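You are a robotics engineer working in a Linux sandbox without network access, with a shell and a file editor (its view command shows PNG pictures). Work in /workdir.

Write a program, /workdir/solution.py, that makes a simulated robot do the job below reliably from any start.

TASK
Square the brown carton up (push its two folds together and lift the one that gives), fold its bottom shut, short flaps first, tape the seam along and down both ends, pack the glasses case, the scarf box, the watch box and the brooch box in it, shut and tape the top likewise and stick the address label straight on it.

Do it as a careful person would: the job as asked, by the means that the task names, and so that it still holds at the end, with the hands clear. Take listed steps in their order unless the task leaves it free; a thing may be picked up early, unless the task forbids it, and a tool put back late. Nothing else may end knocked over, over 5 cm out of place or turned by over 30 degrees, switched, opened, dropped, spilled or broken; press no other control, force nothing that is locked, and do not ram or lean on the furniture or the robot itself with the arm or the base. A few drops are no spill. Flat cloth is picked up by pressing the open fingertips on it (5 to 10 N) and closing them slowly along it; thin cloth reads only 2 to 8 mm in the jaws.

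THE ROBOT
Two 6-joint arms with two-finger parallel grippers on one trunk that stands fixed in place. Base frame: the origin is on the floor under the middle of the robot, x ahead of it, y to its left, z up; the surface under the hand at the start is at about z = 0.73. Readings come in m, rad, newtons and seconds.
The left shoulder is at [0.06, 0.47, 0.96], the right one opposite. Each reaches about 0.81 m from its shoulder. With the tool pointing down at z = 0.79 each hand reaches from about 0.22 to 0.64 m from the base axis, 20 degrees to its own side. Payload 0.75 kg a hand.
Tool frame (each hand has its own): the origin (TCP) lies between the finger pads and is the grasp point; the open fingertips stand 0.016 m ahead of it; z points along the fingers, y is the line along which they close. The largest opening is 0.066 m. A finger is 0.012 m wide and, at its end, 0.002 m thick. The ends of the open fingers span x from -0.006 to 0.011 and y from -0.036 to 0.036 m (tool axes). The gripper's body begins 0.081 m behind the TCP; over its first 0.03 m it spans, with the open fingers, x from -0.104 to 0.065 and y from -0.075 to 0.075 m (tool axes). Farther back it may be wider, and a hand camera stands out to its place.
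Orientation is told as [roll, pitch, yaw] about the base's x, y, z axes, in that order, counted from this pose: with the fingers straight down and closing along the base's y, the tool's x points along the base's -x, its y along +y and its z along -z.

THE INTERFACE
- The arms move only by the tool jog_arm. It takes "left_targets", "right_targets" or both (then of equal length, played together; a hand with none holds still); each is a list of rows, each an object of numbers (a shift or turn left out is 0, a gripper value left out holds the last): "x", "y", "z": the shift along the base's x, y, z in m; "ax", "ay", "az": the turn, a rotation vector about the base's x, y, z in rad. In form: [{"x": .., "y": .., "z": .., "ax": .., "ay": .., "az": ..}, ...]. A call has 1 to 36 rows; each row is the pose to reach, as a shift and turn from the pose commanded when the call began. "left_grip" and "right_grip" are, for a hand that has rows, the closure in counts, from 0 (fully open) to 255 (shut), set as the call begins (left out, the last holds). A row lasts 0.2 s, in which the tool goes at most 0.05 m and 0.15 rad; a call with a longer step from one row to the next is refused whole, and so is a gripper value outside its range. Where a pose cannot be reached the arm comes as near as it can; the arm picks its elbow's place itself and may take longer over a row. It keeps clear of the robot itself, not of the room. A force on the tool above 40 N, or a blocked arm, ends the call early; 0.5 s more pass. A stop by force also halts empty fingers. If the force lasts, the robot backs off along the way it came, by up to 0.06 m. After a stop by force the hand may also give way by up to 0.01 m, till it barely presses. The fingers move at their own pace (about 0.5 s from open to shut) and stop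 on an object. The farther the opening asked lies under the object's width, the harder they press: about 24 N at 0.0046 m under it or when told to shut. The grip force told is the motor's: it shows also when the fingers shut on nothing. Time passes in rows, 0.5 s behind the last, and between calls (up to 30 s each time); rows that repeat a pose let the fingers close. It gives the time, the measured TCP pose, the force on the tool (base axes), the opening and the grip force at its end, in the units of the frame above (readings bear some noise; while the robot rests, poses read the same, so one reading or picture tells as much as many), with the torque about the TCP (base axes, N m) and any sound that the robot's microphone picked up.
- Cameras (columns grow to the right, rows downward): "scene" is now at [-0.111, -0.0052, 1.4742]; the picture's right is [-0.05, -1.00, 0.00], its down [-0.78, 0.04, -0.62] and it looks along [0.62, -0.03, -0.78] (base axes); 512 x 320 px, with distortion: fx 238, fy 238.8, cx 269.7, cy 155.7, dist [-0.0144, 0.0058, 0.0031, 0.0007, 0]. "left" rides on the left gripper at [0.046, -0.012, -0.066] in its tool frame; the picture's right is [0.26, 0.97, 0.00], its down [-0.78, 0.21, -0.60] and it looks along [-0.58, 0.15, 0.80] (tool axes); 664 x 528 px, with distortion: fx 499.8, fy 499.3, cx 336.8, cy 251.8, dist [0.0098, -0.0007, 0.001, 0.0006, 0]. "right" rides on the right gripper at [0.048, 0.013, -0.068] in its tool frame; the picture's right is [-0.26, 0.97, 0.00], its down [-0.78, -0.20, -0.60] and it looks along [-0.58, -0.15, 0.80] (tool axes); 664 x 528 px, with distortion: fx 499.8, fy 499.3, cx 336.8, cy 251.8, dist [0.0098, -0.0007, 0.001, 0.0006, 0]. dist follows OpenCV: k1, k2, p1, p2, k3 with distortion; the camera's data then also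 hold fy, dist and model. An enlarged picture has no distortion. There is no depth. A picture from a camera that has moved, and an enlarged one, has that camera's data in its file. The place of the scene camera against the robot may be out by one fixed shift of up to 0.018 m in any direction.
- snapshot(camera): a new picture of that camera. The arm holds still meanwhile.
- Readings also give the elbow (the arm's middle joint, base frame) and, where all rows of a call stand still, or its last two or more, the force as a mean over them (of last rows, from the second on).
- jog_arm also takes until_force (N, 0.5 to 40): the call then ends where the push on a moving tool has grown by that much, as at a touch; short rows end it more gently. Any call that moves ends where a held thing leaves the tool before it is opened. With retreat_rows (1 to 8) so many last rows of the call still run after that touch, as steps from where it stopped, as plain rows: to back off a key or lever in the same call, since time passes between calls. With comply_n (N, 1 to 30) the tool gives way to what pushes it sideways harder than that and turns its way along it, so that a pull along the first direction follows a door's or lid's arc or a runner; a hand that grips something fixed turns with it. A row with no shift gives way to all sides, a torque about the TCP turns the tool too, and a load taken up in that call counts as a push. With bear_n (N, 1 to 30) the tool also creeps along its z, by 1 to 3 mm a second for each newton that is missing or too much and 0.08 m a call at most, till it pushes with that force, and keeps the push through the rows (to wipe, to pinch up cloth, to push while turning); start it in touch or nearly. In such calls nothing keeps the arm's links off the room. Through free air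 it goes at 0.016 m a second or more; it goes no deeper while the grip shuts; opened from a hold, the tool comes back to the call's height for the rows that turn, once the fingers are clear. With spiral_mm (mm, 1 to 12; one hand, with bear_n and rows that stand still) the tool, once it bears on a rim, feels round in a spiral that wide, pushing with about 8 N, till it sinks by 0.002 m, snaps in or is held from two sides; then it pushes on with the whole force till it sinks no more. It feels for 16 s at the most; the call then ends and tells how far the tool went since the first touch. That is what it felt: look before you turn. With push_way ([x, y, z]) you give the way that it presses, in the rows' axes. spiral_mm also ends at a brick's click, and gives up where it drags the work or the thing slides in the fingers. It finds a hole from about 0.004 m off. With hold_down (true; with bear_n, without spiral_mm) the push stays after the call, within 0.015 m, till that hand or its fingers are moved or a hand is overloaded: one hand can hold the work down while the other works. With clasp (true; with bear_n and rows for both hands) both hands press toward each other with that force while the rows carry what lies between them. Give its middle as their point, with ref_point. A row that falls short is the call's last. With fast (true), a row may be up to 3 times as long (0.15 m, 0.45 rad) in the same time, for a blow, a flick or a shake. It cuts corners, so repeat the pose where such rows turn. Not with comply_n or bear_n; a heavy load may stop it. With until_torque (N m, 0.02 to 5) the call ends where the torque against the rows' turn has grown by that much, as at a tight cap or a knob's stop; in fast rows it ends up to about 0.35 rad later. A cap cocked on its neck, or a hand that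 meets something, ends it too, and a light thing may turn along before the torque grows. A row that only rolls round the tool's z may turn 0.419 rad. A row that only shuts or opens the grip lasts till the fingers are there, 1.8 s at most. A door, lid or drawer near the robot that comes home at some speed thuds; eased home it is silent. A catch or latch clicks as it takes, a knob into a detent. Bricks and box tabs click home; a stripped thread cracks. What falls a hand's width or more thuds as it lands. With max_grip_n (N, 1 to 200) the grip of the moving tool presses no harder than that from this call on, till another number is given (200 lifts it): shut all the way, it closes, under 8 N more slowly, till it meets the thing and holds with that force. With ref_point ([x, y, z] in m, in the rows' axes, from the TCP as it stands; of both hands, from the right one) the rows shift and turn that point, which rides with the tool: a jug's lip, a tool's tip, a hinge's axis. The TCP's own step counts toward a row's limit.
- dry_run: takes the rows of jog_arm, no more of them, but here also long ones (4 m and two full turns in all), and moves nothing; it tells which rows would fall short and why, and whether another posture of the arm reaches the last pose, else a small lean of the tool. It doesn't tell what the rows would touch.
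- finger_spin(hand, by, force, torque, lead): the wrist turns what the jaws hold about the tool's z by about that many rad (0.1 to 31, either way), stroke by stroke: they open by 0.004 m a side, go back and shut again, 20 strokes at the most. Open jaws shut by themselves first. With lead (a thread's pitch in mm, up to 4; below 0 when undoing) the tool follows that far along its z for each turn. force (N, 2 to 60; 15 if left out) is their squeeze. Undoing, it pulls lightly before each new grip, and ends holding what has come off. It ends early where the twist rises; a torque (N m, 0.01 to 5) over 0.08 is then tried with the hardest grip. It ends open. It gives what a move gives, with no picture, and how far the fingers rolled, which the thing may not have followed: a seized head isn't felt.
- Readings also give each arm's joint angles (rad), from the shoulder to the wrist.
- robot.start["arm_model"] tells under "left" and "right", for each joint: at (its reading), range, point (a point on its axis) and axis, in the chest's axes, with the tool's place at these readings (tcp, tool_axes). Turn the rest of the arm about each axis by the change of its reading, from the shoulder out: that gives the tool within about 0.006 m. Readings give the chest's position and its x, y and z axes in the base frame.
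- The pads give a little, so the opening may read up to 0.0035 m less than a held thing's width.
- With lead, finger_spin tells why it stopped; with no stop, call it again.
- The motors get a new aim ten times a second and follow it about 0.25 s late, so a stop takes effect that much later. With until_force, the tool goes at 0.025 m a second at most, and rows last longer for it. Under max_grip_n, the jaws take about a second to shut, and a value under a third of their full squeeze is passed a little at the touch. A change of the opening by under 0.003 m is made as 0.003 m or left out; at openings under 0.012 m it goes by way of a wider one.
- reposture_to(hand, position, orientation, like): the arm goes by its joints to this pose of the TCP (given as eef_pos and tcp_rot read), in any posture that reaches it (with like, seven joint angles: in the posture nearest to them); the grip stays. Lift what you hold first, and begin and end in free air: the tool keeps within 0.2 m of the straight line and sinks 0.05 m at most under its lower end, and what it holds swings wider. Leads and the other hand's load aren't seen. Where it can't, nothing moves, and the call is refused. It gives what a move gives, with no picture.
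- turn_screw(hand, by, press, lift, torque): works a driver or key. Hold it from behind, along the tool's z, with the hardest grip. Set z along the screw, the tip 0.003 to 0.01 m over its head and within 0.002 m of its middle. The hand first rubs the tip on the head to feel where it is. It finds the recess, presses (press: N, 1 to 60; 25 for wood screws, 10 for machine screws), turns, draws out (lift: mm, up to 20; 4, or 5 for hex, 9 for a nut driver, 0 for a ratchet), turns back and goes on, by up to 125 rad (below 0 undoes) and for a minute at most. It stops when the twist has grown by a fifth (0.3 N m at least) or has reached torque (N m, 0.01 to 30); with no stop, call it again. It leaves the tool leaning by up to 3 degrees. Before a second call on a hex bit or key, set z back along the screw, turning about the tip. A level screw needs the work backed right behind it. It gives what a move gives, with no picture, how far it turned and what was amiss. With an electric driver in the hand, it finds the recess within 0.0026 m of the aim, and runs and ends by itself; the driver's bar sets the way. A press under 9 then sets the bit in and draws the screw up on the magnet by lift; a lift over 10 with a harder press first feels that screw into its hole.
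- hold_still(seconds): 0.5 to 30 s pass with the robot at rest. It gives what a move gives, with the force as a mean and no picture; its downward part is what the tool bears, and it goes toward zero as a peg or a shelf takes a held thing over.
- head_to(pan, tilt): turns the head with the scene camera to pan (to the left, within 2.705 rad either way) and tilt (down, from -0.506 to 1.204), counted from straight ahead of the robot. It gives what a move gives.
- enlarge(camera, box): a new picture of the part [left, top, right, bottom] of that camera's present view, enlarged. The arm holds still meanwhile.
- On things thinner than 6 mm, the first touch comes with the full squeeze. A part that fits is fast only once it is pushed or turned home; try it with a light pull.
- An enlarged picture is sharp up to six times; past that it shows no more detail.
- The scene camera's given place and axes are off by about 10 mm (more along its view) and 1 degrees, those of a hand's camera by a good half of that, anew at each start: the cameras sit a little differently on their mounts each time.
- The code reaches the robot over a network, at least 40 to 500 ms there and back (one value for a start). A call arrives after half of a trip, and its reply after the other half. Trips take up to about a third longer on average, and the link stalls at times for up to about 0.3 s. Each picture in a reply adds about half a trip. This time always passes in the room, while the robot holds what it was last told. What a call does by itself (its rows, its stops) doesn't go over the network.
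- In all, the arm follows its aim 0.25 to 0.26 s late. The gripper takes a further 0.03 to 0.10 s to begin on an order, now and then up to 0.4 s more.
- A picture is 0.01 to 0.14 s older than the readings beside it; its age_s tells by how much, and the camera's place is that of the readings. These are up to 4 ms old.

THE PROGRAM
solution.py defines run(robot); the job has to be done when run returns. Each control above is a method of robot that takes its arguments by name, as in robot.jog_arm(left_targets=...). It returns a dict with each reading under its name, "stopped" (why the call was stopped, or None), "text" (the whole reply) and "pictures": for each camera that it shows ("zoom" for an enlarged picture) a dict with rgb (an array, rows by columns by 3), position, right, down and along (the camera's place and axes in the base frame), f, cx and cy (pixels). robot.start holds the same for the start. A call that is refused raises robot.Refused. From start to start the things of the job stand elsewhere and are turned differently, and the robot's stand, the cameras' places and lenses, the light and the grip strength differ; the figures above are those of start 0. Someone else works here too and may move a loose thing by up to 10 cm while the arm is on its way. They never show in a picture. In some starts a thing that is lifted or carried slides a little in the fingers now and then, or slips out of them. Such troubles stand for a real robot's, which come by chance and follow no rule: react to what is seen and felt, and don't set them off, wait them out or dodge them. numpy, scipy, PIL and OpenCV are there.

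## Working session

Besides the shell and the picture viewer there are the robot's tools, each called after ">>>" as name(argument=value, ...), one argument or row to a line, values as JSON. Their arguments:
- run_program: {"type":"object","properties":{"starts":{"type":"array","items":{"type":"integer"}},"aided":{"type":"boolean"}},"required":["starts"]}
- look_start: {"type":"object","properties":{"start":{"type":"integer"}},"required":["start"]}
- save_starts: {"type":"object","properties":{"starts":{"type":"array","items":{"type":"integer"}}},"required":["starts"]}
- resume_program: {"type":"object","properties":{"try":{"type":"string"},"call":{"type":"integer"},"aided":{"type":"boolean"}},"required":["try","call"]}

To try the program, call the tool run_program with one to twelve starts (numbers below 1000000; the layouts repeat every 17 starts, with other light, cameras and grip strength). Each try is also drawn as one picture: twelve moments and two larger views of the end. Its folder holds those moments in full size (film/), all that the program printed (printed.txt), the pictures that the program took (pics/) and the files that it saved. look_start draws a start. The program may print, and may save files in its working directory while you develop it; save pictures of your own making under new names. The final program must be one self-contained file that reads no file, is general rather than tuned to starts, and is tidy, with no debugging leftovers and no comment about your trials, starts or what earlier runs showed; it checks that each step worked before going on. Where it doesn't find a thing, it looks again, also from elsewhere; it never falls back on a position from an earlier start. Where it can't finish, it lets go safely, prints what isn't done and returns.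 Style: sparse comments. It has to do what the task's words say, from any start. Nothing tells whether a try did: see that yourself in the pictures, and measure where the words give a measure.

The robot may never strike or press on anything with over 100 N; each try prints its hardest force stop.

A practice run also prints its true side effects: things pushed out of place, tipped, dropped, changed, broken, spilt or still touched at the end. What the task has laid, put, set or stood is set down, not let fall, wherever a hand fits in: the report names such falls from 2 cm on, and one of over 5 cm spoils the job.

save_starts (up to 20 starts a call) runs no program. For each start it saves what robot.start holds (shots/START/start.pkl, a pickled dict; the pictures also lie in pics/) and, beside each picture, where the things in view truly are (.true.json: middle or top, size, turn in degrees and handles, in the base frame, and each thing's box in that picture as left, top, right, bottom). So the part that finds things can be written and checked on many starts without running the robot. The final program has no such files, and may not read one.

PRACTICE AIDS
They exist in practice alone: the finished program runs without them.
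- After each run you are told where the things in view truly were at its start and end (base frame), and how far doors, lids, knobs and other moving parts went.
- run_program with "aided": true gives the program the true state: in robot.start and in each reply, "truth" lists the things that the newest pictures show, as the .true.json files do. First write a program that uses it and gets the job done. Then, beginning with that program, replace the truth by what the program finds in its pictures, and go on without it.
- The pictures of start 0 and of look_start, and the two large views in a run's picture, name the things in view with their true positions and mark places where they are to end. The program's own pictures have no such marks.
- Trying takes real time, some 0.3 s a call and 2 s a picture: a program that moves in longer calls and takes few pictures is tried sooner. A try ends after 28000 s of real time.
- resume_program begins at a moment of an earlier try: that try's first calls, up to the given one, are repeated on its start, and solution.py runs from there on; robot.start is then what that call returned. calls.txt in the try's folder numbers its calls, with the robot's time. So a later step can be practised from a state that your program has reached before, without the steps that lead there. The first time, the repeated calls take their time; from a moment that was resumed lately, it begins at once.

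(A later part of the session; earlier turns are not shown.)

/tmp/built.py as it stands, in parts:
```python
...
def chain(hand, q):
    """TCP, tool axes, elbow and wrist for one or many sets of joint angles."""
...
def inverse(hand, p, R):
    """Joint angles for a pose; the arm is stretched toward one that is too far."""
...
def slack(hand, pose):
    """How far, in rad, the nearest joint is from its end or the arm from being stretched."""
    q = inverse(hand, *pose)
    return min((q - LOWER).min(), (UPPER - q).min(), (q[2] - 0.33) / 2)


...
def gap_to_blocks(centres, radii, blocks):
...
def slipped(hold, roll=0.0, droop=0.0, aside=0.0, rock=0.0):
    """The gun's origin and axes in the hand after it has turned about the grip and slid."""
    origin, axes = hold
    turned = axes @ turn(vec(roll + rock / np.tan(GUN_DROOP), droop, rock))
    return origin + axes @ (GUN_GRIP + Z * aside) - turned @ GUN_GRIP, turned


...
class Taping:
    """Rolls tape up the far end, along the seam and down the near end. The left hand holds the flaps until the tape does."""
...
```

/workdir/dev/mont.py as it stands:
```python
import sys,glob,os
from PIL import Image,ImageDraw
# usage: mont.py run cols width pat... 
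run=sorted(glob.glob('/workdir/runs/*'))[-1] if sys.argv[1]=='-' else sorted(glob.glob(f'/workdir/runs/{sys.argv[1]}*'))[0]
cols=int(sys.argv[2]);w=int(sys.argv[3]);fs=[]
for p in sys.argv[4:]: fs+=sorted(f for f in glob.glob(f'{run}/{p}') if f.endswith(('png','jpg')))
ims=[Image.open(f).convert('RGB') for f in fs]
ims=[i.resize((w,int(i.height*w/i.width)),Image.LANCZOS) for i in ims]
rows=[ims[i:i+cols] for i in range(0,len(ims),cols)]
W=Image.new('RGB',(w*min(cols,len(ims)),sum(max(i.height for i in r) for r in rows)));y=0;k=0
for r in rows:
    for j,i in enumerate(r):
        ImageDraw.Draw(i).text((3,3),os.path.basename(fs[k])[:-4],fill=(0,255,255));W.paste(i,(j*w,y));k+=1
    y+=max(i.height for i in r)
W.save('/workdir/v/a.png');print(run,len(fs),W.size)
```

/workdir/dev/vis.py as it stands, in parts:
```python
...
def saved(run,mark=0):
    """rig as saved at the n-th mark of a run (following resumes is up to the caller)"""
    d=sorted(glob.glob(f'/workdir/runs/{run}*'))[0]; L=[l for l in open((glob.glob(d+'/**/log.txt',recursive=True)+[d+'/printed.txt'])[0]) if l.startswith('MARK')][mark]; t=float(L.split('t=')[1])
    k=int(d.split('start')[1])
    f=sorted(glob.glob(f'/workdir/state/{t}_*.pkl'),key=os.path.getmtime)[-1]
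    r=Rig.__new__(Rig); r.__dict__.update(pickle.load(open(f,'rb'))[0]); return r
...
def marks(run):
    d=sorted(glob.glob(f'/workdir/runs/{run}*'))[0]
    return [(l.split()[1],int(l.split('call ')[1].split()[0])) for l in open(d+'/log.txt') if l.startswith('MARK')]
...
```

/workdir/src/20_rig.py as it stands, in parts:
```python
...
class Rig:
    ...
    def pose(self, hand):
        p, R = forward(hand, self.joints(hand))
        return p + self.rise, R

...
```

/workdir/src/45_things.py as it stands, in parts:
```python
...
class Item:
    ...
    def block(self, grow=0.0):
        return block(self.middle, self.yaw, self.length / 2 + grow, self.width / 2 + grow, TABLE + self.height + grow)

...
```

```bash
cd /workdir; for kn in "12 2" "16 2" "22 2" "23 2" "20 2" "21 2"; do set -- $kn; echo "== $1 pass $2"; awk -v N=$2 '/MARK gun/{n++} n==N' runs/105_start$1/log.txt | tr -s ' ' | grep -B2 -A7 "MARK off" | grep -v "cells\|MARK" | sed 's/match [0-9. ]*//; s/box.*//; s/rock//' | cut -c1-170; done; echo; grep -h -A1 "before" runs/105_start{12,13,16,18,20,22}/log.txt | grep -o "n \[.*tilt [0-9]*" | tr -s ' ' | head -24
```

```text
== 12 pass 2
 give -3.8 give -0.7 hold [-0. -0.7] 0.0 n [-93 -1 16]  0.8 TRUE [-103 -12 16] tw -3.2 droop -3.0 roll 0 tilt 89 
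 hold [-0. 0.4] 0.1 n [-150 -1 13]  0.8 TRUE [-159 -10 12] tw -3.2 droop -3.0 roll 0 tilt 90 
 give -5.0 give -5.0 give -4.4 give -5.0 give -0.7 wall n [-136 2 -6]  -4.2 TRUE [-146 -35 -13] tw -10.3 droop -10.3 roll 14 tilt 92 
 [319]>> heard: snap
 give -4.3 give 0.9 wall n [-136 6 -21]  -4.2 TRUE [-153 -49 -26] tw -11.3 droop -16.1 roll 17 tilt 92 
 give -3.6 give -0.3 wall n [-136 -0 -61]  -4.2 TRUE [-155 -72 -51] tw -8.9 droop -23.9 roll 15 tilt 84 
== 16 pass 2
 [342]>> heard: rip
 hold [0. 0.9] -0.0 n [-152 1 14]  0.8 TRUE [-157 -5 14] tw 2.0 droop -0.4 roll 0 tilt 92 
 give -5.0 give -5.0 give -4.9 give -5.0 give -1.9 wall n [-136 -0 -7]  -4.2 TRUE [-145 -39 -14] tw -6.5 droop -8.1 roll 17 tilt 96 
 [358]>> heard: snap
 give -0.3 wall n [-136 6 -21]  -4.2 TRUE [-145 -36 -29] tw -6.6 droop -8.8 roll 16 tilt 96 
 give 3.5 give 0.0 wall n [-136 2 -56]  -4.2 TRUE [-148 -47 -59] tw -5.4 droop -10.8 roll 16 tilt 94 
== 22 pass 2
 [309]>> heard: rip
 hold [0. 1.8] -0.0 n [-152 6 15]  0.8 TRUE [-155 2 16] tw 1.1 droop -1.5 roll 0 tilt 93 
 give -5.0 give -5.0 give -5.0 give -2.9 give -1.2 wall n [-136 3 -4]  -4.2 TRUE [-147 -39 -12] tw -6.4 droop -10.3 roll 17 tilt 95 
 [322]>> heard: snap
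 give -2.3 give 0.2 wall n [-136 9 -21]  -4.2 TRUE [-147 -37 -29] tw -6.6 droop -11.3 roll 17 tilt 95 
 give -0.5 wall n [-136 5 -56]  -4.2 TRUE [-151 -50 -61] tw -6.7 droop -13.9 roll 17 tilt 93 
== 23 pass 2
 give -5.0 give -1.9 hold [-0. -0.7] 0.1 n [-99 -3 16]  0.8 TRUE [-107 -12 16] tw -3.9 droop -2.1 roll 0 tilt 89 
 hold [-0. -0.1] 0.2 n [-153 -2 12]  0.8 TRUE [-161 -10 12] tw -4.3 droop -1.5 roll 0 tilt 89 
 give -5.0 give -3.4 give -1.0 wall n [-136 2 -4]  -4.2 TRUE [-146 -38 -6] tw -7.6 droop -10.6 roll 13 tilt 92 
 [304]>> heard: snap
 give -1.8 wall n [-136 6 -25]  -4.2 TRUE [-146 -39 -27] tw -8.2 droop -11.8 roll 14 tilt 92 
 give 4.0 give -5.0 give -0.5 wall n [-136 1 -59]  -4.2 TRUE [-151 -51 -54] tw -8.0 droop -17.2 roll 13 tilt 87 
== 20 pass 2
 [313]>> heard: rip
 hold [ 0. -0.4] -0.0 n [-151 -1 15]  0.8 TRUE [-152 4 13] tw -1.2 droop 0.4 roll 0 tilt 89 
 [320]>> heard: rip
 give 0.4 wall n [-136 1 -6]  -4.2 TRUE [-136 5 -3] tw -3.5 droop -0.7 roll 0 tilt 88 
 [322]>> heard: rip
 give -0.1 wall n [-136 3 -30]  -4.2 TRUE [-135 5 -27] tw -3.4 droop -0.9 roll 1 tilt 89 
 [324]>> heard: rip
 give 0.4 wall n [-136 2 -57]  -4.2 TRUE [-136 5 -55] tw -3.6 droop -0.9 roll -0 tilt 88 
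 [326]>> heard: snap
== 21 pass 2
 give -4.5 give -0.1 hold [-0. -0.1] 0.1 n [-93 1 16]  0.8 TRUE [-102 -3 15] tw -1.8 droop -1.0 roll 0 tilt 89 
 hold [-0. 0.6] 0.2 n [-152 0 15]  0.8 TRUE [-164 -4 14] tw -2.3 droop -1.4 roll 0 tilt 89 
 give -5.0 give -5.0 give -3.1 give -1.3 wall n [-136 2 -6]  -4.2 TRUE [-137 -8 -7] tw -5.8 droop -3.7 roll 4 tilt 89 
 [310]>> heard: snap, rip, snap
 give -1.9 wall n [-136 4 -25]  -4.2 TRUE [-139 -9 -27] tw -6.6 droop -4.8 roll 5 tilt 90 
 give -1.9 wall n [-136 4 -54]  -4.2 TRUE [-142 -20 -56] tw -7.6 droop -8.3 roll 7 tilt 89 

n [151 1 -61] rock -4.2 TRUE [155 -6 -59] tw -3.7 droop -1.9 roll 0 tilt 90
n [136 11 -60] rock 3.5 TRUE [139 1 -60] tw 3.2 droop -1.4 roll 0 tilt 92
n [150 1 -60] rock -4.2 TRUE [149 2 -57] tw -4.9 droop -1.0 roll 0 tilt 90
n [150 1 -59] rock -4.2 TRUE [150 2 -57] tw -4.8 droop -1.0 roll 0 tilt 90
n [149 1 -59] rock -4.2 TRUE [174 5 -56] tw 1.1 droop 1.3 roll 0 tilt 91
n [138 6 -60] rock 3.5 TRUE [138 7 -56] tw 3.9 droop 0.5 roll 0 tilt 91
n [151 -2 -64] rock -4.2 TRUE [172 1 -59] tw 0.3 droop 0.4 roll 0 tilt 90
n [136 0 -61] rock 3.5 TRUE [139 1 -57] tw 4.3 droop 0.4 roll 0 tilt 90
n [149 -1 -63] rock -4.2 TRUE [165 4 -58] tw 0.8 droop 0.2 roll 0 tilt 91
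n [156 3 -53] rock -4.2 TRUE [173 5 -50] tw 0.2 droop -0.1 roll 0 tilt 91
n [151 1 -60] rock -4.2 TRUE [158 6 -57] tw -1.9 droop 0.3 roll 0 tilt 91
n [134 18 -64] rock 3.5 TRUE [138 22 -62] tw 6.9 droop 1.4 roll 0 tilt 97
n [152 1 -61] rock -4.2 TRUE [158 4 -62] tw -2.5 droop 0.2 roll 0 tilt 91
n [133 13 -61] rock 3.5 TRUE [139 23 -64] tw 8.0 droop 3.3 roll 0 tilt 98
n [152 -3 -60] rock -4.2 TRUE [172 7 -56] tw 0.6 droop 1.5 roll 0 tilt 90
n [137 -2 -54] rock 3.5 TRUE [137 2 -52] tw 8.3 droop 0.7 roll 0 tilt 86
n [149 2 -60] rock -4.2 TRUE [160 8 -59] tw -1.8 droop 0.1 roll 0 tilt 90
n [134 11 -62] rock 3.5 TRUE [140 11 -63] tw 5.3 droop -0.5 roll 0 tilt 92
n [152 2 -60] rock -4.2 TRUE [161 4 -59] tw -3.2 droop -0.8 roll 0 tilt 91
n [136 5 -58] rock 3.5 TRUE [138 9 -57] tw 4.7 droop 1.5 roll 0 tilt 92
n [149 1 -61] rock -4.2 TRUE [163 13 -59] tw -2.3 droop 1.1 roll 0 tilt 90
n [137 -4 -65] rock 3.5 TRUE [140 16 -65] tw 4.9 droop 4.7 roll 0 tilt 91
n [149 1 -60] rock -4.2 TRUE [164 12 -57] tw -2.1 droop 1.2 roll 0 tilt 90
n [150 3 -60] rock -4.2 TRUE [169 15 -56] tw -0.2 droop 1.7 roll 0 tilt 91
```

```bash
cd /workdir; ls runs/105_start20/film; python dev/mont.py 105_start20 2 800 'film/04*' 'film/05*' 'film/10*' 'film/09*'
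```

```text
00_0s.png
01_46s.png
02_94s.png
03_153s.png
04_252s.png
05_351s.png
06_547s.png
07_717s.png
08_885s.png
09_1093s.png
10_1278s.png
11_1533s.png
/workdir/runs/105_start20 4 (1600, 1000)
```

View /workdir/v/a.png

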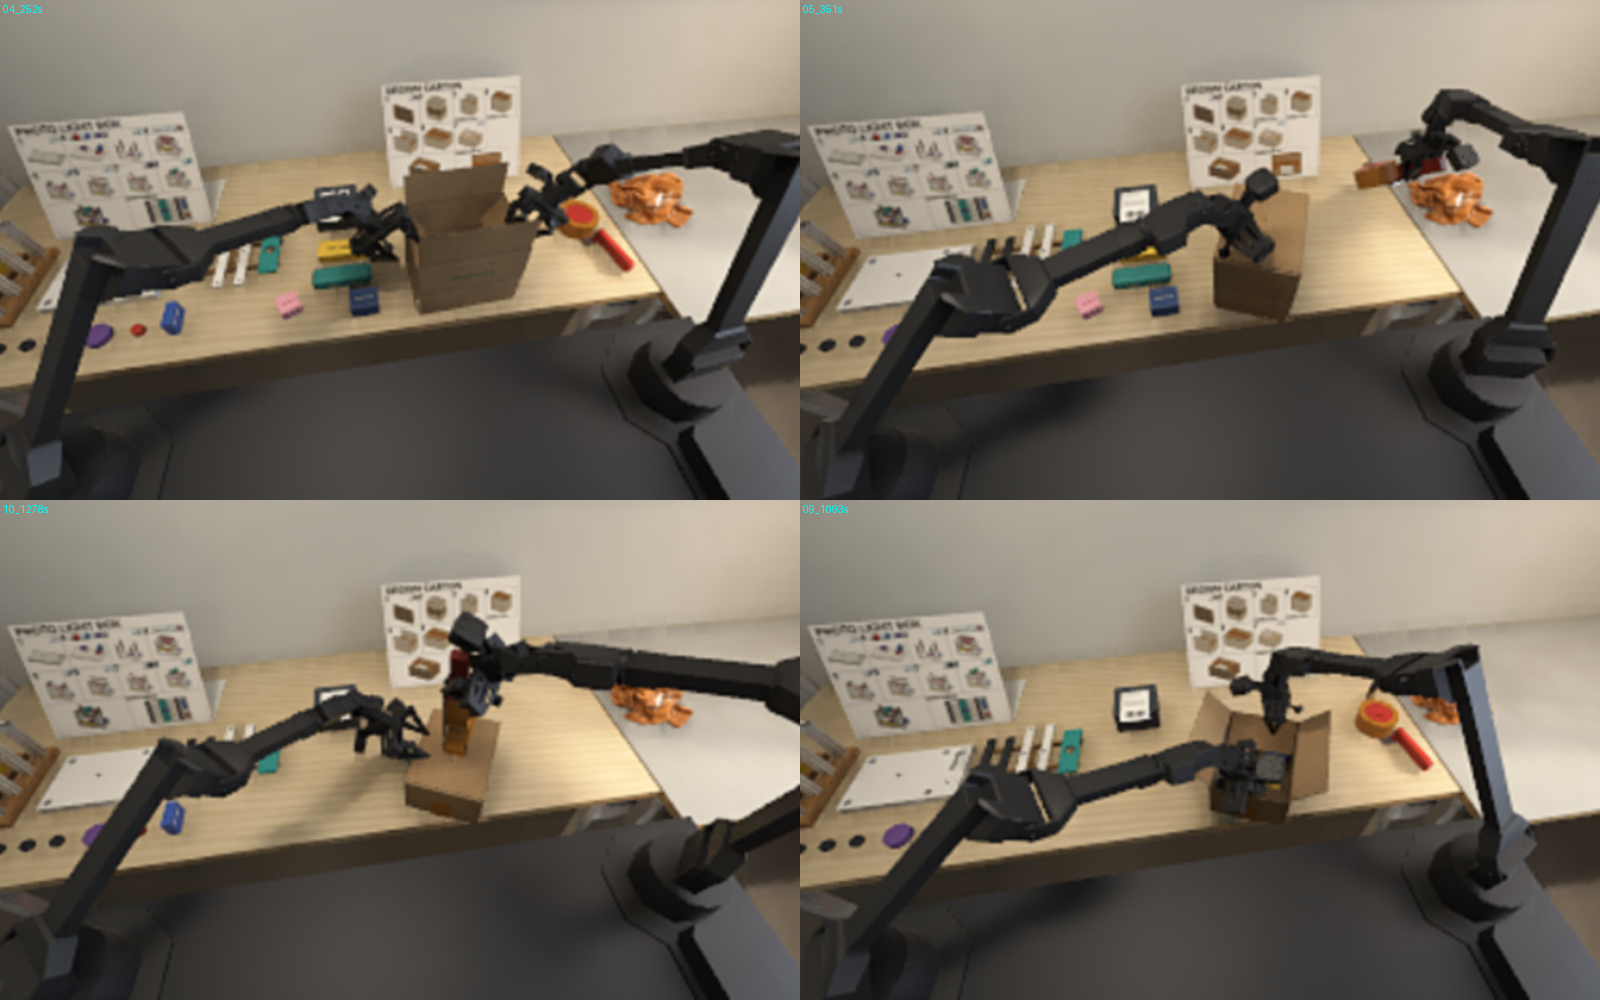

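```bash
cd /workdir/dev
cat > t41.py <<'E'
from vis import *
rig=saved('105_start20',[m[0] for m in marks('105_start20')].index('off'))
tp=Taping(rig,False); tp.rock=HANGING
for rim in (HIGH_RIM,LOW_RIM):
  for x,yaw in ((.4,-22),(.42,-22),(.42,-12)):
    tp.box=Box((x,-.17),rad(yaw),rim)
    for p in (15,25,35,45):
        o=[]
        for al,up in ((-END-.025,.01),(-END,-.06)):
            P=tp.pose(al,up,p); q=inverse('right',*P); o.append(round(slack('right',P),2))
        org,ax=slipped(rig.gun,rock=tp.rock); pts=np.vstack([GUN_ROLL,GUN_ROLLER,GUN_HANDLE,[(u,-.0125-.07*u,w) for u in np.linspace(-.19,0,20) for w in(-.029,.024)]])
        W=P[0]+(org+pts@ax.T)@P[1].T
        Pf=tp.pose(-END,-.06,p,1.0); c=((Pf[0]+Pf[1]@org)-(P[0]+P[1]@org))@rz(tp.box.yaw)*1000
        print(round(rim,2),x,yaw,p,o,'q',q.round(1),'wrist',chain('right',q)[3],'gap',round(gap_to_blocks(W,0,[block((-.83,0),0,1,1,.83)]),3),'mm/N',c.round(1))
tp.box=Box((.4,-.17),rad(-22),HIGH_RIM); P=tp.pose(END,-.03,86); Pf=tp.pose(END,-.03,86,-1.); print(((Pf[0]+Pf[1]@org)-(P[0]+P[1]@org))@rz(tp.box.yaw)*1000)
E
python t41.py
```

```text
0.92 0.4 -22 15 [np.float64(0.73), np.float64(0.72)] q [ 1.9  0.5  2.  -1.7  1.5  1.2] wrist [-0.061 -0.122  0.948] gap 0.046 mm/N [ 3.8 -2.3  0.7]
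0.92 0.4 -22 25 [np.float64(0.81), np.float64(0.87)] q [ 1.9  0.3  2.1 -1.6  1.3  1.2] wrist [-0.042 -0.129  1.001] gap 0.06 mm/N [ 4.1 -1.9  1.3]
0.92 0.4 -22 35 [np.float64(0.81), np.float64(0.89)] q [ 1.8  0.2  2.1 -1.6  1.2  1.2] wrist [-0.014 -0.14   1.049] gap 0.071 mm/N [ 4.8 -1.4  2. ]
0.92 0.4 -22 45 [np.float64(0.81), np.float64(0.86)] q [ 1.7  0.   2.1 -1.5  1.   1.1] wrist [ 0.02  -0.154  1.091] gap 0.079 mm/N [ 5.8 -1.   2.4]
0.92 0.42 -22 15 [np.float64(0.77), np.float64(0.73)] q [ 1.9  0.5  2.1 -1.7  1.4  1.2] wrist [-0.041 -0.122  0.948] gap 0.053 mm/N [ 3.8 -2.4  0.7]
0.92 0.42 -22 25 [np.float64(0.82), np.float64(0.88)] q [ 1.8  0.3  2.1 -1.7  1.3  1.2] wrist [-0.022 -0.129  1.001] gap 0.07 mm/N [ 4.2 -1.9  1.3]
0.92 0.42 -22 35 [np.float64(0.82), np.float64(0.9)] q [ 1.7  0.2  2.1 -1.6  1.1  1.2] wrist [ 0.006 -0.14   1.049] gap 0.084 mm/N [ 4.9 -1.4  2. ]
0.92 0.42 -22 45 [np.float64(0.82), np.float64(0.81)] q [ 1.6  0.   2.1 -1.5  1.   1.1] wrist [ 0.04  -0.154  1.091] gap 0.095 mm/N [ 5.9 -1.1  2.5]
0.92 0.42 -12 15 [np.float64(0.8), np.float64(0.75)] q [ 1.9  0.4  2.4 -1.8  1.4  1.4] wrist [-0.042 -0.202  0.948] gap 0.05 mm/N [ 3.3 -2.9  0.7]
0.92 0.42 -12 25 [np.float64(0.84), np.float64(0.72)] q [ 1.9  0.2  2.4 -1.8  1.2  1.3] wrist [-0.022 -0.207  1.001] gap 0.066 mm/N [ 3.6 -2.3  1.3]
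0.92 0.42 -12 35 [np.float64(0.87), np.float64(0.72)] q [ 1.8 -0.   2.4 -1.7  1.   1.3] wrist [ 0.007 -0.213  1.049] gap 0.08 mm/N [ 4.2 -1.7  2. ]
0.92 0.42 -12 45 [np.float64(0.77), np.float64(0.67)] q [ 1.6 -0.2  2.4 -1.6  0.8  1.1] wrist [ 0.043 -0.221  1.091] gap 0.091 mm/N [ 5.3 -1.3  2.6]
0.83 0.4 -22 15 [np.float64(0.65), np.float64(0.47)] q [ 1.9  0.7  2.  -1.7  1.5  1.4] wrist [-0.061 -0.122  0.864] gap -0.023 mm/N [ 3.9 -2.6  0.7]
0.83 0.4 -22 25 [np.float64(0.82), np.float64(0.65)] q [ 1.9  0.6  2.1 -1.7  1.3  1.4] wrist [-0.042 -0.129  0.917] gap -0.008 mm/N [ 4.3 -2.3  1.1]
0.83 0.4 -22 35 [np.float64(0.87), np.float64(0.83)] q [ 1.8  0.4  2.2 -1.7  1.2  1.4] wrist [-0.014 -0.14   0.965] gap 0.009 mm/N [ 4.8 -1.8  1.6]
0.83 0.4 -22 45 [np.float64(0.89), np.float64(0.86)] q [ 1.7  0.2  2.2 -1.7  1.   1.5] wrist [ 0.02  -0.154  1.007] gap 0.026 mm/N [ 5.4 -1.2  1.9]
0.83 0.42 -22 15 [np.float64(0.66), np.float64(0.48)] q [ 1.9  0.7  2.  -1.7  1.5  1.4] wrist [-0.041 -0.122  0.864] gap -0.02 mm/N [ 4.  -2.7  0.6]
0.83 0.42 -22 25 [np.float64(0.83), np.float64(0.66)] q [ 1.8  0.6  2.1 -1.7  1.3  1.4] wrist [-0.022 -0.129  0.917] gap -0.0 mm/N [ 4.3 -2.4  1.1]
0.83 0.42 -22 35 [np.float64(0.88), np.float64(0.83)] q [ 1.7  0.4  2.2 -1.7  1.2  1.5] wrist [ 0.006 -0.14   0.965] gap 0.021 mm/N [ 4.8 -1.8  1.6]
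0.83 0.42 -22 45 [np.float64(0.86), np.float64(0.82)] q [ 1.6  0.2  2.2 -1.7  1.   1.5] wrist [ 0.04  -0.154  1.007] gap 0.042 mm/N [ 5.5 -1.3  2. ]
0.83 0.42 -12 15 [np.float64(0.76), np.float64(0.56)] q [ 1.9  0.7  2.3 -1.8  1.5  1.6] wrist [-0.042 -0.202  0.864] gap -0.021 mm/N [ 3.5 -3.3  0.8]
0.83 0.42 -12 25 [np.float64(0.77), np.float64(0.73)] q [ 1.9  0.5  2.4 -1.9  1.3  1.6] wrist [-0.022 -0.207  0.917] gap -0.005 mm/N [ 3.7 -2.9  1.2]
0.83 0.42 -12 35 [np.float64(0.74), np.float64(0.67)] q [ 1.8  0.3  2.4 -1.9  1.1  1.6] wrist [ 0.007 -0.213  0.965] gap 0.016 mm/N [ 4.1 -2.2  1.5]
0.83 0.42 -12 45 [np.float64(0.74), np.float64(0.63)] q [ 1.6  0.1  2.5 -1.9  0.9  1.6] wrist [ 0.043 -0.221  1.007] gap 0.036 mm/N [ 4.6 -1.4  2. ]
[-8.767  3.763 -0.086]
```

```bash
cd /workdir && ls && wc -l src/*.py && cat src/60_tape.py
```

```text
build.py
data
dev
pics
runs
shots
solution.py
src
src_091
start0
state
v
   215 src/10_geometry.py
   323 src/20_rig.py
   133 src/30_calibration.py
   125 src/40_seeing.py
   331 src/45_things.py
   458 src/50_carton.py
   298 src/60_tape.py
   256 src/70_pack.py
    78 src/80_label.py
    87 src/90_job.py
  2304 total


# Taping

GUN_GRIP, GUN_MIDDLE, GUN_WEIGHT, GUN_DROOP = vec(-0.2, 0.037, -0.0115), vec(-0.12, 0.05, 0), 3.0, rad(42)
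GUN_BALLS = vec((0, 0, 0, 0.03), (-0.05, 0.02, 0, 0.03), (-0.106, 0.061, 0, 0.06), (-0.2, 0.037, 0, 0.022), (-0.28, 0.037, 0, 0.022))
GUN_STRIP = np.vstack([GUN_ROLLER, prism([(-0.105, 0.009, 0)], Z * 0.024, -Z * 0.024)])
UPRIGHT, STEEP, SHALLOW = 86, 75, 45
# The handle rocks in the jaws and stays so: the nose is up by this much under its own weight, on the far wall and after that.
HANGING, PULLED, EASED = rad((-4.2, 3.5, 0.8))
LEAN, NEAR = 0.1, 2.4
END, TOP, DEPTH = LONG / 2 + BOARD + ROLLER, BOARD + ROLLER, 0.06


def hold_gun(rig, origin, axes):
    rig.gun = origin, axes
    rig.load["right"] = [np.c_[origin + GUN_BALLS[:, :3] @ axes.T, GUN_BALLS[:, 3]]]
    rig.weight["right"] = GUN_WEIGHT, origin + axes @ GUN_MIDDLE


def slipped(hold, roll=0.0, droop=0.0, aside=0.0, rock=0.0):
    """The gun's origin and axes in the hand after it has turned about the grip and slid."""
    origin, axes = hold
    turned = axes @ turn(vec(roll + rock / np.tan(GUN_DROOP), droop, rock))
    return origin + axes @ (GUN_GRIP + Z * aside) - turned @ GUN_GRIP, turned


def gun_way(gun):
    """The hand on the gun's handle, from lying flat to raised about the nose, and lifted off."""
    point, nose = gun.origin + rz(gun.yaw) @ GUN_GRIP, gun.origin + rz(gun.yaw) @ vec(0.005, 0, -0.029)
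    points = [nose + turn(heading(gun.yaw + np.pi / 2) * rad(a)) @ (point - nose) for a in (0, 7, 15, 25, 35, 45)]
    return roomiest("right", [[(p, rz(gun.yaw + rad(skew) + np.pi) @ DOWN) for p in points + [points[-1] + Z * 0.04]]
                              for skew in (0, -4, 4, -8, 8)], 0.12)


def fetch_gun(rig):
    """In a light grip the gun's nose stays down as the handle is raised, until the handle rests against the gripper's body."""
    def hover(gun):
        p, R = gun_way(gun)[0]
        rig.go("right", (p + Z * 0.09, R), grip=0.055)

    def find(gun):
        return keep(rig, rig.search("tape gun", lambda view: spot_gun(rig, view, gun) or spot_gun(rig, view), gun.middle, 3.2, ["right"]))

    def take(way):
        p, R = way[0]
        rig.line("right", (p + Z * 0.035, R), speed=0.02)
        rig.settle("right")
        rig.line("right", way[0], speed=0.01)
        if abs(rig.grip("right", 0, rest=6, max_grip_n=12) - 0.021) > 0.006:
            raise Failed("the jaws are not on the handle")
        rig.weight["right"] = GUN_WEIGHT / 2, np.zeros(3)
        rig.line("right", *way[1:-1], (way[-2][0] + Z * 0.008, R), speed=0.012)
        rig.grip("right", 0, rest=6, max_grip_n=200)
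        axes = (ry(-GUN_DROOP) @ DOWN @ rz(np.pi)).T
        hold_gun(rig, *slipped((axes @ -GUN_GRIP, axes), aside=0.009))
        rig.line("right", way[-1], speed=0.02)
        if not holding(rig, "right"):
            raise Failed("the tape gun has left the hand")

    for _ in range(4):
        gun = approach(rig.things["tape gun"], hover, find)
        rig.home = rig.home or gun
        try:
            return take(gun_way(gun))
        except Failed as trouble:
            print("Taking the tape gun again:", trouble)
            rig.gun = None
            rig.withdraw("right")
    raise Failed("the tape gun cannot be taken")


def put_gun_back(rig):
    """Sets the sunken nose down first and lays the handle down round it."""
    way = gun_way(keep(rig, rig.home))[::-1]
    rig.go("right", way[0], pace=0.6)
    rig.line("right", way[1], speed=0.01)
    rig.weight["right"] = 0.0, np.zeros(3)
    rig.line("right", *way[2:], speed=0.01, rest=1, max_grip_n=12)
    rig.grip("right", 0.05, max_grip_n=200)
    rig.load["right"], rig.gun = (), None
    rig.shift("right", Z * 0.08, speed=0.02)


def beside_seam(box, up=0.0, press=0.0):
    """The open left hand with both fingertips on the left flap, out of the gun's way."""
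    way = unit(box.along * 0.3 - box.across)
    point = box.at(-0.005, 0.062, BOARD + 0.004 + up)
    return pressing("left", tip_at(point, facing(slanted(way, 50), way)), -Z * press, point)


class Taping:
    """Rolls tape up the far end, along the seam and down the near end. The left hand holds the flaps until the tape does."""

    def __init__(self, rig, astride):
        self.rig, self.box, self.astride = rig, rig.things["carton"].near_yaw(0), astride
        self.aside, self.force, self.rock, self.lean = 0.0, 1.0, 0.0, 0.0

    def pose(self, along, up, pitch=STEEP, ahead=0.0, press=0.0):
        """The roller on the seam's line and the gun's nose down by pitch.

        The gun leans so that its load holds it against the gripper."""
        box = self.box
        push = (box.along * ahead - Z * press) * self.force
        gun = facing(self.lean * Z - box.across, box.along * np.cos(rad(pitch)) - Z * np.sin(rad(pitch)))
        origin, axes = slipped(self.rig.gun, rock=self.rock)
        point, R = box.at(along, self.aside, up), gun @ axes.T
        return pressing("right", (point - R @ origin, R), push, point)

    def roll(self, *steps, speed=0.006, **options):
        self.rig.line("right", *[self.pose(*s) for s in steps], speed=speed, swing=0.06, **options)

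    def where(self):
        p, R = self.rig.pose("right")
        return (p + R @ slipped(self.rig.gun, rock=self.rock)[0] - self.box.at(0, 0)) @ rz(self.box.yaw)

    def picture(self):
        """A layer that shows how the gun sits in the hand. Where tape may lie on the carton, its colour tells nothing."""
        def shape(x):
            origin, axes = slipped(hold, *x, rock)
            return [p + (origin + part @ axes.T) @ R.T for part in (GUN_ROLL, GUN_HANDLE, GUN_STRIP)]

        rig, box = self.rig, self.box
        if not holding(rig, "right"):
            raise Failed("the tape gun has left the hand")
        (p, R), hold, rock = rig.pose("right"), rig.gun, self.rock
        view = rig.zoom(p + R @ (hold[0] + hold[1] @ vec(-0.11, 0.04, 0)), 3.6)
        strip = outline(view, [slab(box.middle, box.yaw, LONG + 0.012, 0.052, box.rim - 0.05, box.rim + BOARD)])
        return view, evidence(rig, view, ["red", "tape"]) - strip * evidence(rig, view, ["tape"], []), shape

    def fit_hold(self, layers, spread, good):
        for reach in (1, 3):
            x = fit(layers, np.zeros(3), vec(spread) * reach, 22, stay=60)
            match, seen = edge_match(*layers[-1][:2], layers[-1][2](x)[:1])
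            print(f"   hold {np.degrees(x[:2]).round(1)} {x[2] * 1000:.1f} match {match:.2f} {seen:.2f}", end="")  #dev
            if match > good and seen > 0.15 and abs(x).max() < 0.3:
                hold_gun(self.rig, *slipped(self.rig.gun, *x))
                return True
        return False

    def look(self):
        self.box = find_box(self.rig, self.box)
        self.fit_hold([self.picture()], (0.002, 0.025, 0.0003), 0.7)
        gshow(self)

    def arrive(self):
        self.rock = HANGING
        for along in (0.12, 0.1, 0.13):
            layers = []
            for pitch in (SHALLOW, STEEP):
                self.rig.go("right", self.pose(along, 0.09, pitch), pace=0.6)
                layers.append(self.picture())
            if self.fit_hold(layers, (0.07, 0.06, 0.007), 0.76):
                self.box = find_box(self.rig, self.box)
                return
        raise Failed("the tape gun is not seen in the hand")

    def correct(self, error):
        """The roller is so far, in the carton's axes, from where it was thought to be."""
        origin, axes = self.rig.gun
        hold_gun(self.rig, origin + rz(self.box.yaw) @ error @ self.rig.pose("right")[1], axes)

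    def bear(self, along, up, pitch, ahead, press):
        """Presses the roller on the carton, and learns from where it comes to rest how far it is from the hand."""
        out = unit((-ahead, 0, press))
        for _ in range(8):
            self.roll((along, up, pitch, ahead, press), rest=1)
            miss = np.clip((self.where() - (along, 0, up)) @ out, -0.005, 0.01)
            self.correct(-out * miss)
            print(f"   give {miss * 1000:.1f}", end="")  #dev
            if abs(miss) < 0.002:
                return
        raise Failed("the roller does not come to bear on the carton")

    def bear_on_line(self, along, up=TOP, pitch=STEEP, ahead=0, press=5):
        """The roller is eased and set right if it has run off the seam's line."""
        self.bear(along, up, pitch, ahead, press)
        self.look()
        if abs(self.where()[1] - self.aside) > 0.004:
            self.roll((along, up, pitch), (along - 0.003 * np.sign(ahead), up + 0.003 * np.sign(press), pitch), rest=1)
            self.rig.settle("right")
            self.roll((along, up, pitch), (along, up, pitch, ahead, press))
            gshow(self, "righted")

    def far_end(self):
        self.roll((END + 0.014, 0.04, UPRIGHT), (END + 0.014, -DEPTH, UPRIGHT), speed=0.012)
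        self.rig.settle("right")
        gshow(self, "before")
        self.rock = PULLED
        self.bear_on_line(END, -DEPTH, UPRIGHT, -3, 0)
        self.roll((END, -0.004, UPRIGHT - 4, -3), speed=0.005, rest=1)
        gshow(self, "up")
        self.rock = EASED
        self.roll((END + 0.004, 0.002), (END, TOP + 0.018), (0.105, TOP + 0.018), speed=0.01)
        self.rig.settle("right")

    def make_way(self):
        rig, box = self.rig, self.box
        if self.astride:
            rig.line("left", on_seam(box, HOLD), on_seam(box, HOLD - 0.01, 0.02, 0.03), on_seam(box, HOLD - 0.03, 0.1, 0.05), speed=0.02)
        self.astride = False
        rig.go("left", beside_seam(box, 0.04), grip=FULL)
        rig.settle("left")
        rig.line("left", beside_seam(box), beside_seam(box, 0, 9), speed=0.01)

    def seam(self):
        """Tells whether it got to the end."""
        stops, rips = (0.105, 0.075, 0.03, -0.02, -0.075, -0.125), self.rig.rips
        for here, there in zip(stops, stops[1:]):
            self.bear_on_line(here)
            if self.astride and there < 0:
                if self.rig.rips == rips:
                    self.roll((here, TOP), (here, TOP + 0.08))
                    return False
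                self.make_way()
            self.roll((there, TOP, STEEP, 0, 5))
        return True

    def near_end(self):
        """The jaws bear little more than the push that the tape needs, so the roller feels for the wall from well off."""
        self.roll((-END + 0.004, TOP - 0.002, STEEP, 0, 2), (-END - 0.016, 0.014))
        self.rig.settle("right")
        self.look()
        mark(self.rig, "off")
        self.rock, self.lean = HANGING, LEAN
        self.roll((-END - 0.022, 0.01, SHALLOW), (-END - 0.022, -0.008, SHALLOW), speed=0.012)
        self.rig.settle("right")
        self.correct(X * 0.008)
        for depth in (0.008, 0.033, DEPTH):
            self.bear(-END, -depth, SHALLOW, NEAR, 0)
            gshow(self, "wall")
        self.roll((-END - 0.025, -DEPTH, SHALLOW), (-END - 0.035, 0.06, SHALLOW), speed=0.012)
        self.lean = 0.0

    def strip(self, far, top, near):
        self.arrive()
        if far:
            self.far_end()
        if top and not self.seam():
            return
        if near and not top:
            self.rock = EASED
            self.roll((0.05, 0.06), (-0.09, 0.06), (-0.09, TOP + 0.018), speed=0.02)
            self.bear_on_line(-0.09)
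        if near:
            self.near_end()
        else:
            self.rig.shift("right", Z * 0.08, speed=0.012)


def taped(view, middles, across):
    """Which of these spots on a wall show tape: it is redder than the card on either side."""
    redness = tint(view.rgb) @ np.float32((1, -1, 0))
    strip, card = [view.sample(vec([[m + Z * a + across * b * s for a in (-0.004, 0, 0.004) for b in offsets for s in (-1, 1)]
                                    for m in middles]), redness) for offsets in ((0.002, 0.007, 0.012), (0.036, 0.04, 0.044))]
    print("   cells", (np.median(strip, 1) - np.median(card, 1)).round(2))  #dev
    return np.median(strip, 1) - np.median(card, 1) > 0.12


def seam_taped(rig, box):
    """Which stretches of the seam, from the near end on, show tape."""
    spots = [box.at(a, b, BOARD) for a in np.linspace(-0.108, 0.108, 10) for b in (-0.012, -0.006, 0.006, 0.012)]
    view = rig.zoom(box.at(-0.02, 0), 3.2)
    shares = view.sample(vec(spots).reshape(10, 4, 3), evidence(rig, view, ["tape"], ["carton", "table"])).mean(1)
    print("   cells", shares.round(1))  #dev
    return shares > 0.2


def end_taped(rig, box, end):
    """The far end is out of the scene camera's view, so the right hand goes and looks."""
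    spots = [box.at(end * (LONG / 2 + BOARD), 0, -depth) for depth in (0.01, 0.03, 0.049)]
    if end < 0:
        view = rig.zoom(spots[1], 4)
    else:
        view = rig.peer("right", spots[1], [box.at(*at) for at in ((0.21, 0, 0.12), (0.19, -0.03, 0.14), (0.19, -0.08, 0.13), (0.17, -0.04, 0.15))])
    rig.walls = getattr(rig, "walls", []) + [view.sample(plane(box.at(end * (LONG / 2 + BOARD), .07, .015), -Z * .0005, -box.across * .0005, 200, 280))]; cv2.imwrite("walls.png", np.hstack(rig.walls)[..., ::-1])  #dev
    return taped(view, spots, box.across) if view else np.ones(3, bool)


def tape_seam(rig, astride):
    """Lays a strip, and more tape wherever a bare spot shows."""
    taping, far, top, near = Taping(rig, astride), *np.zeros((3, 3), bool)
    if not astride:
        taping.make_way()
    for taping.aside, taping.force in ((0, 1), (0, 1.2), (0.005, 1.2), (-0.005, 1.4)):
        fetch_gun(rig)
        mark(rig, "gun")
        taping.strip(not far.all(), not top.all(), not near.all())
        put_gun_back(rig)
        box = taping.box = find_box(rig, taping.box)
        far = far if far.all() else end_taped(rig, box, 1)
        top, near = seam_taped(rig, box) & (not taping.astride), end_taped(rig, box, -1)
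        if far.all() and top.all() and near.all():
            break
    if not (far[:2].all() and top.all() and near[:2].all()):
        raise Failed("the tape does not cover the seam and both ends")
    rig.line("left", beside_seam(box), beside_seam(box, 0.05))
    rig.home = None
```

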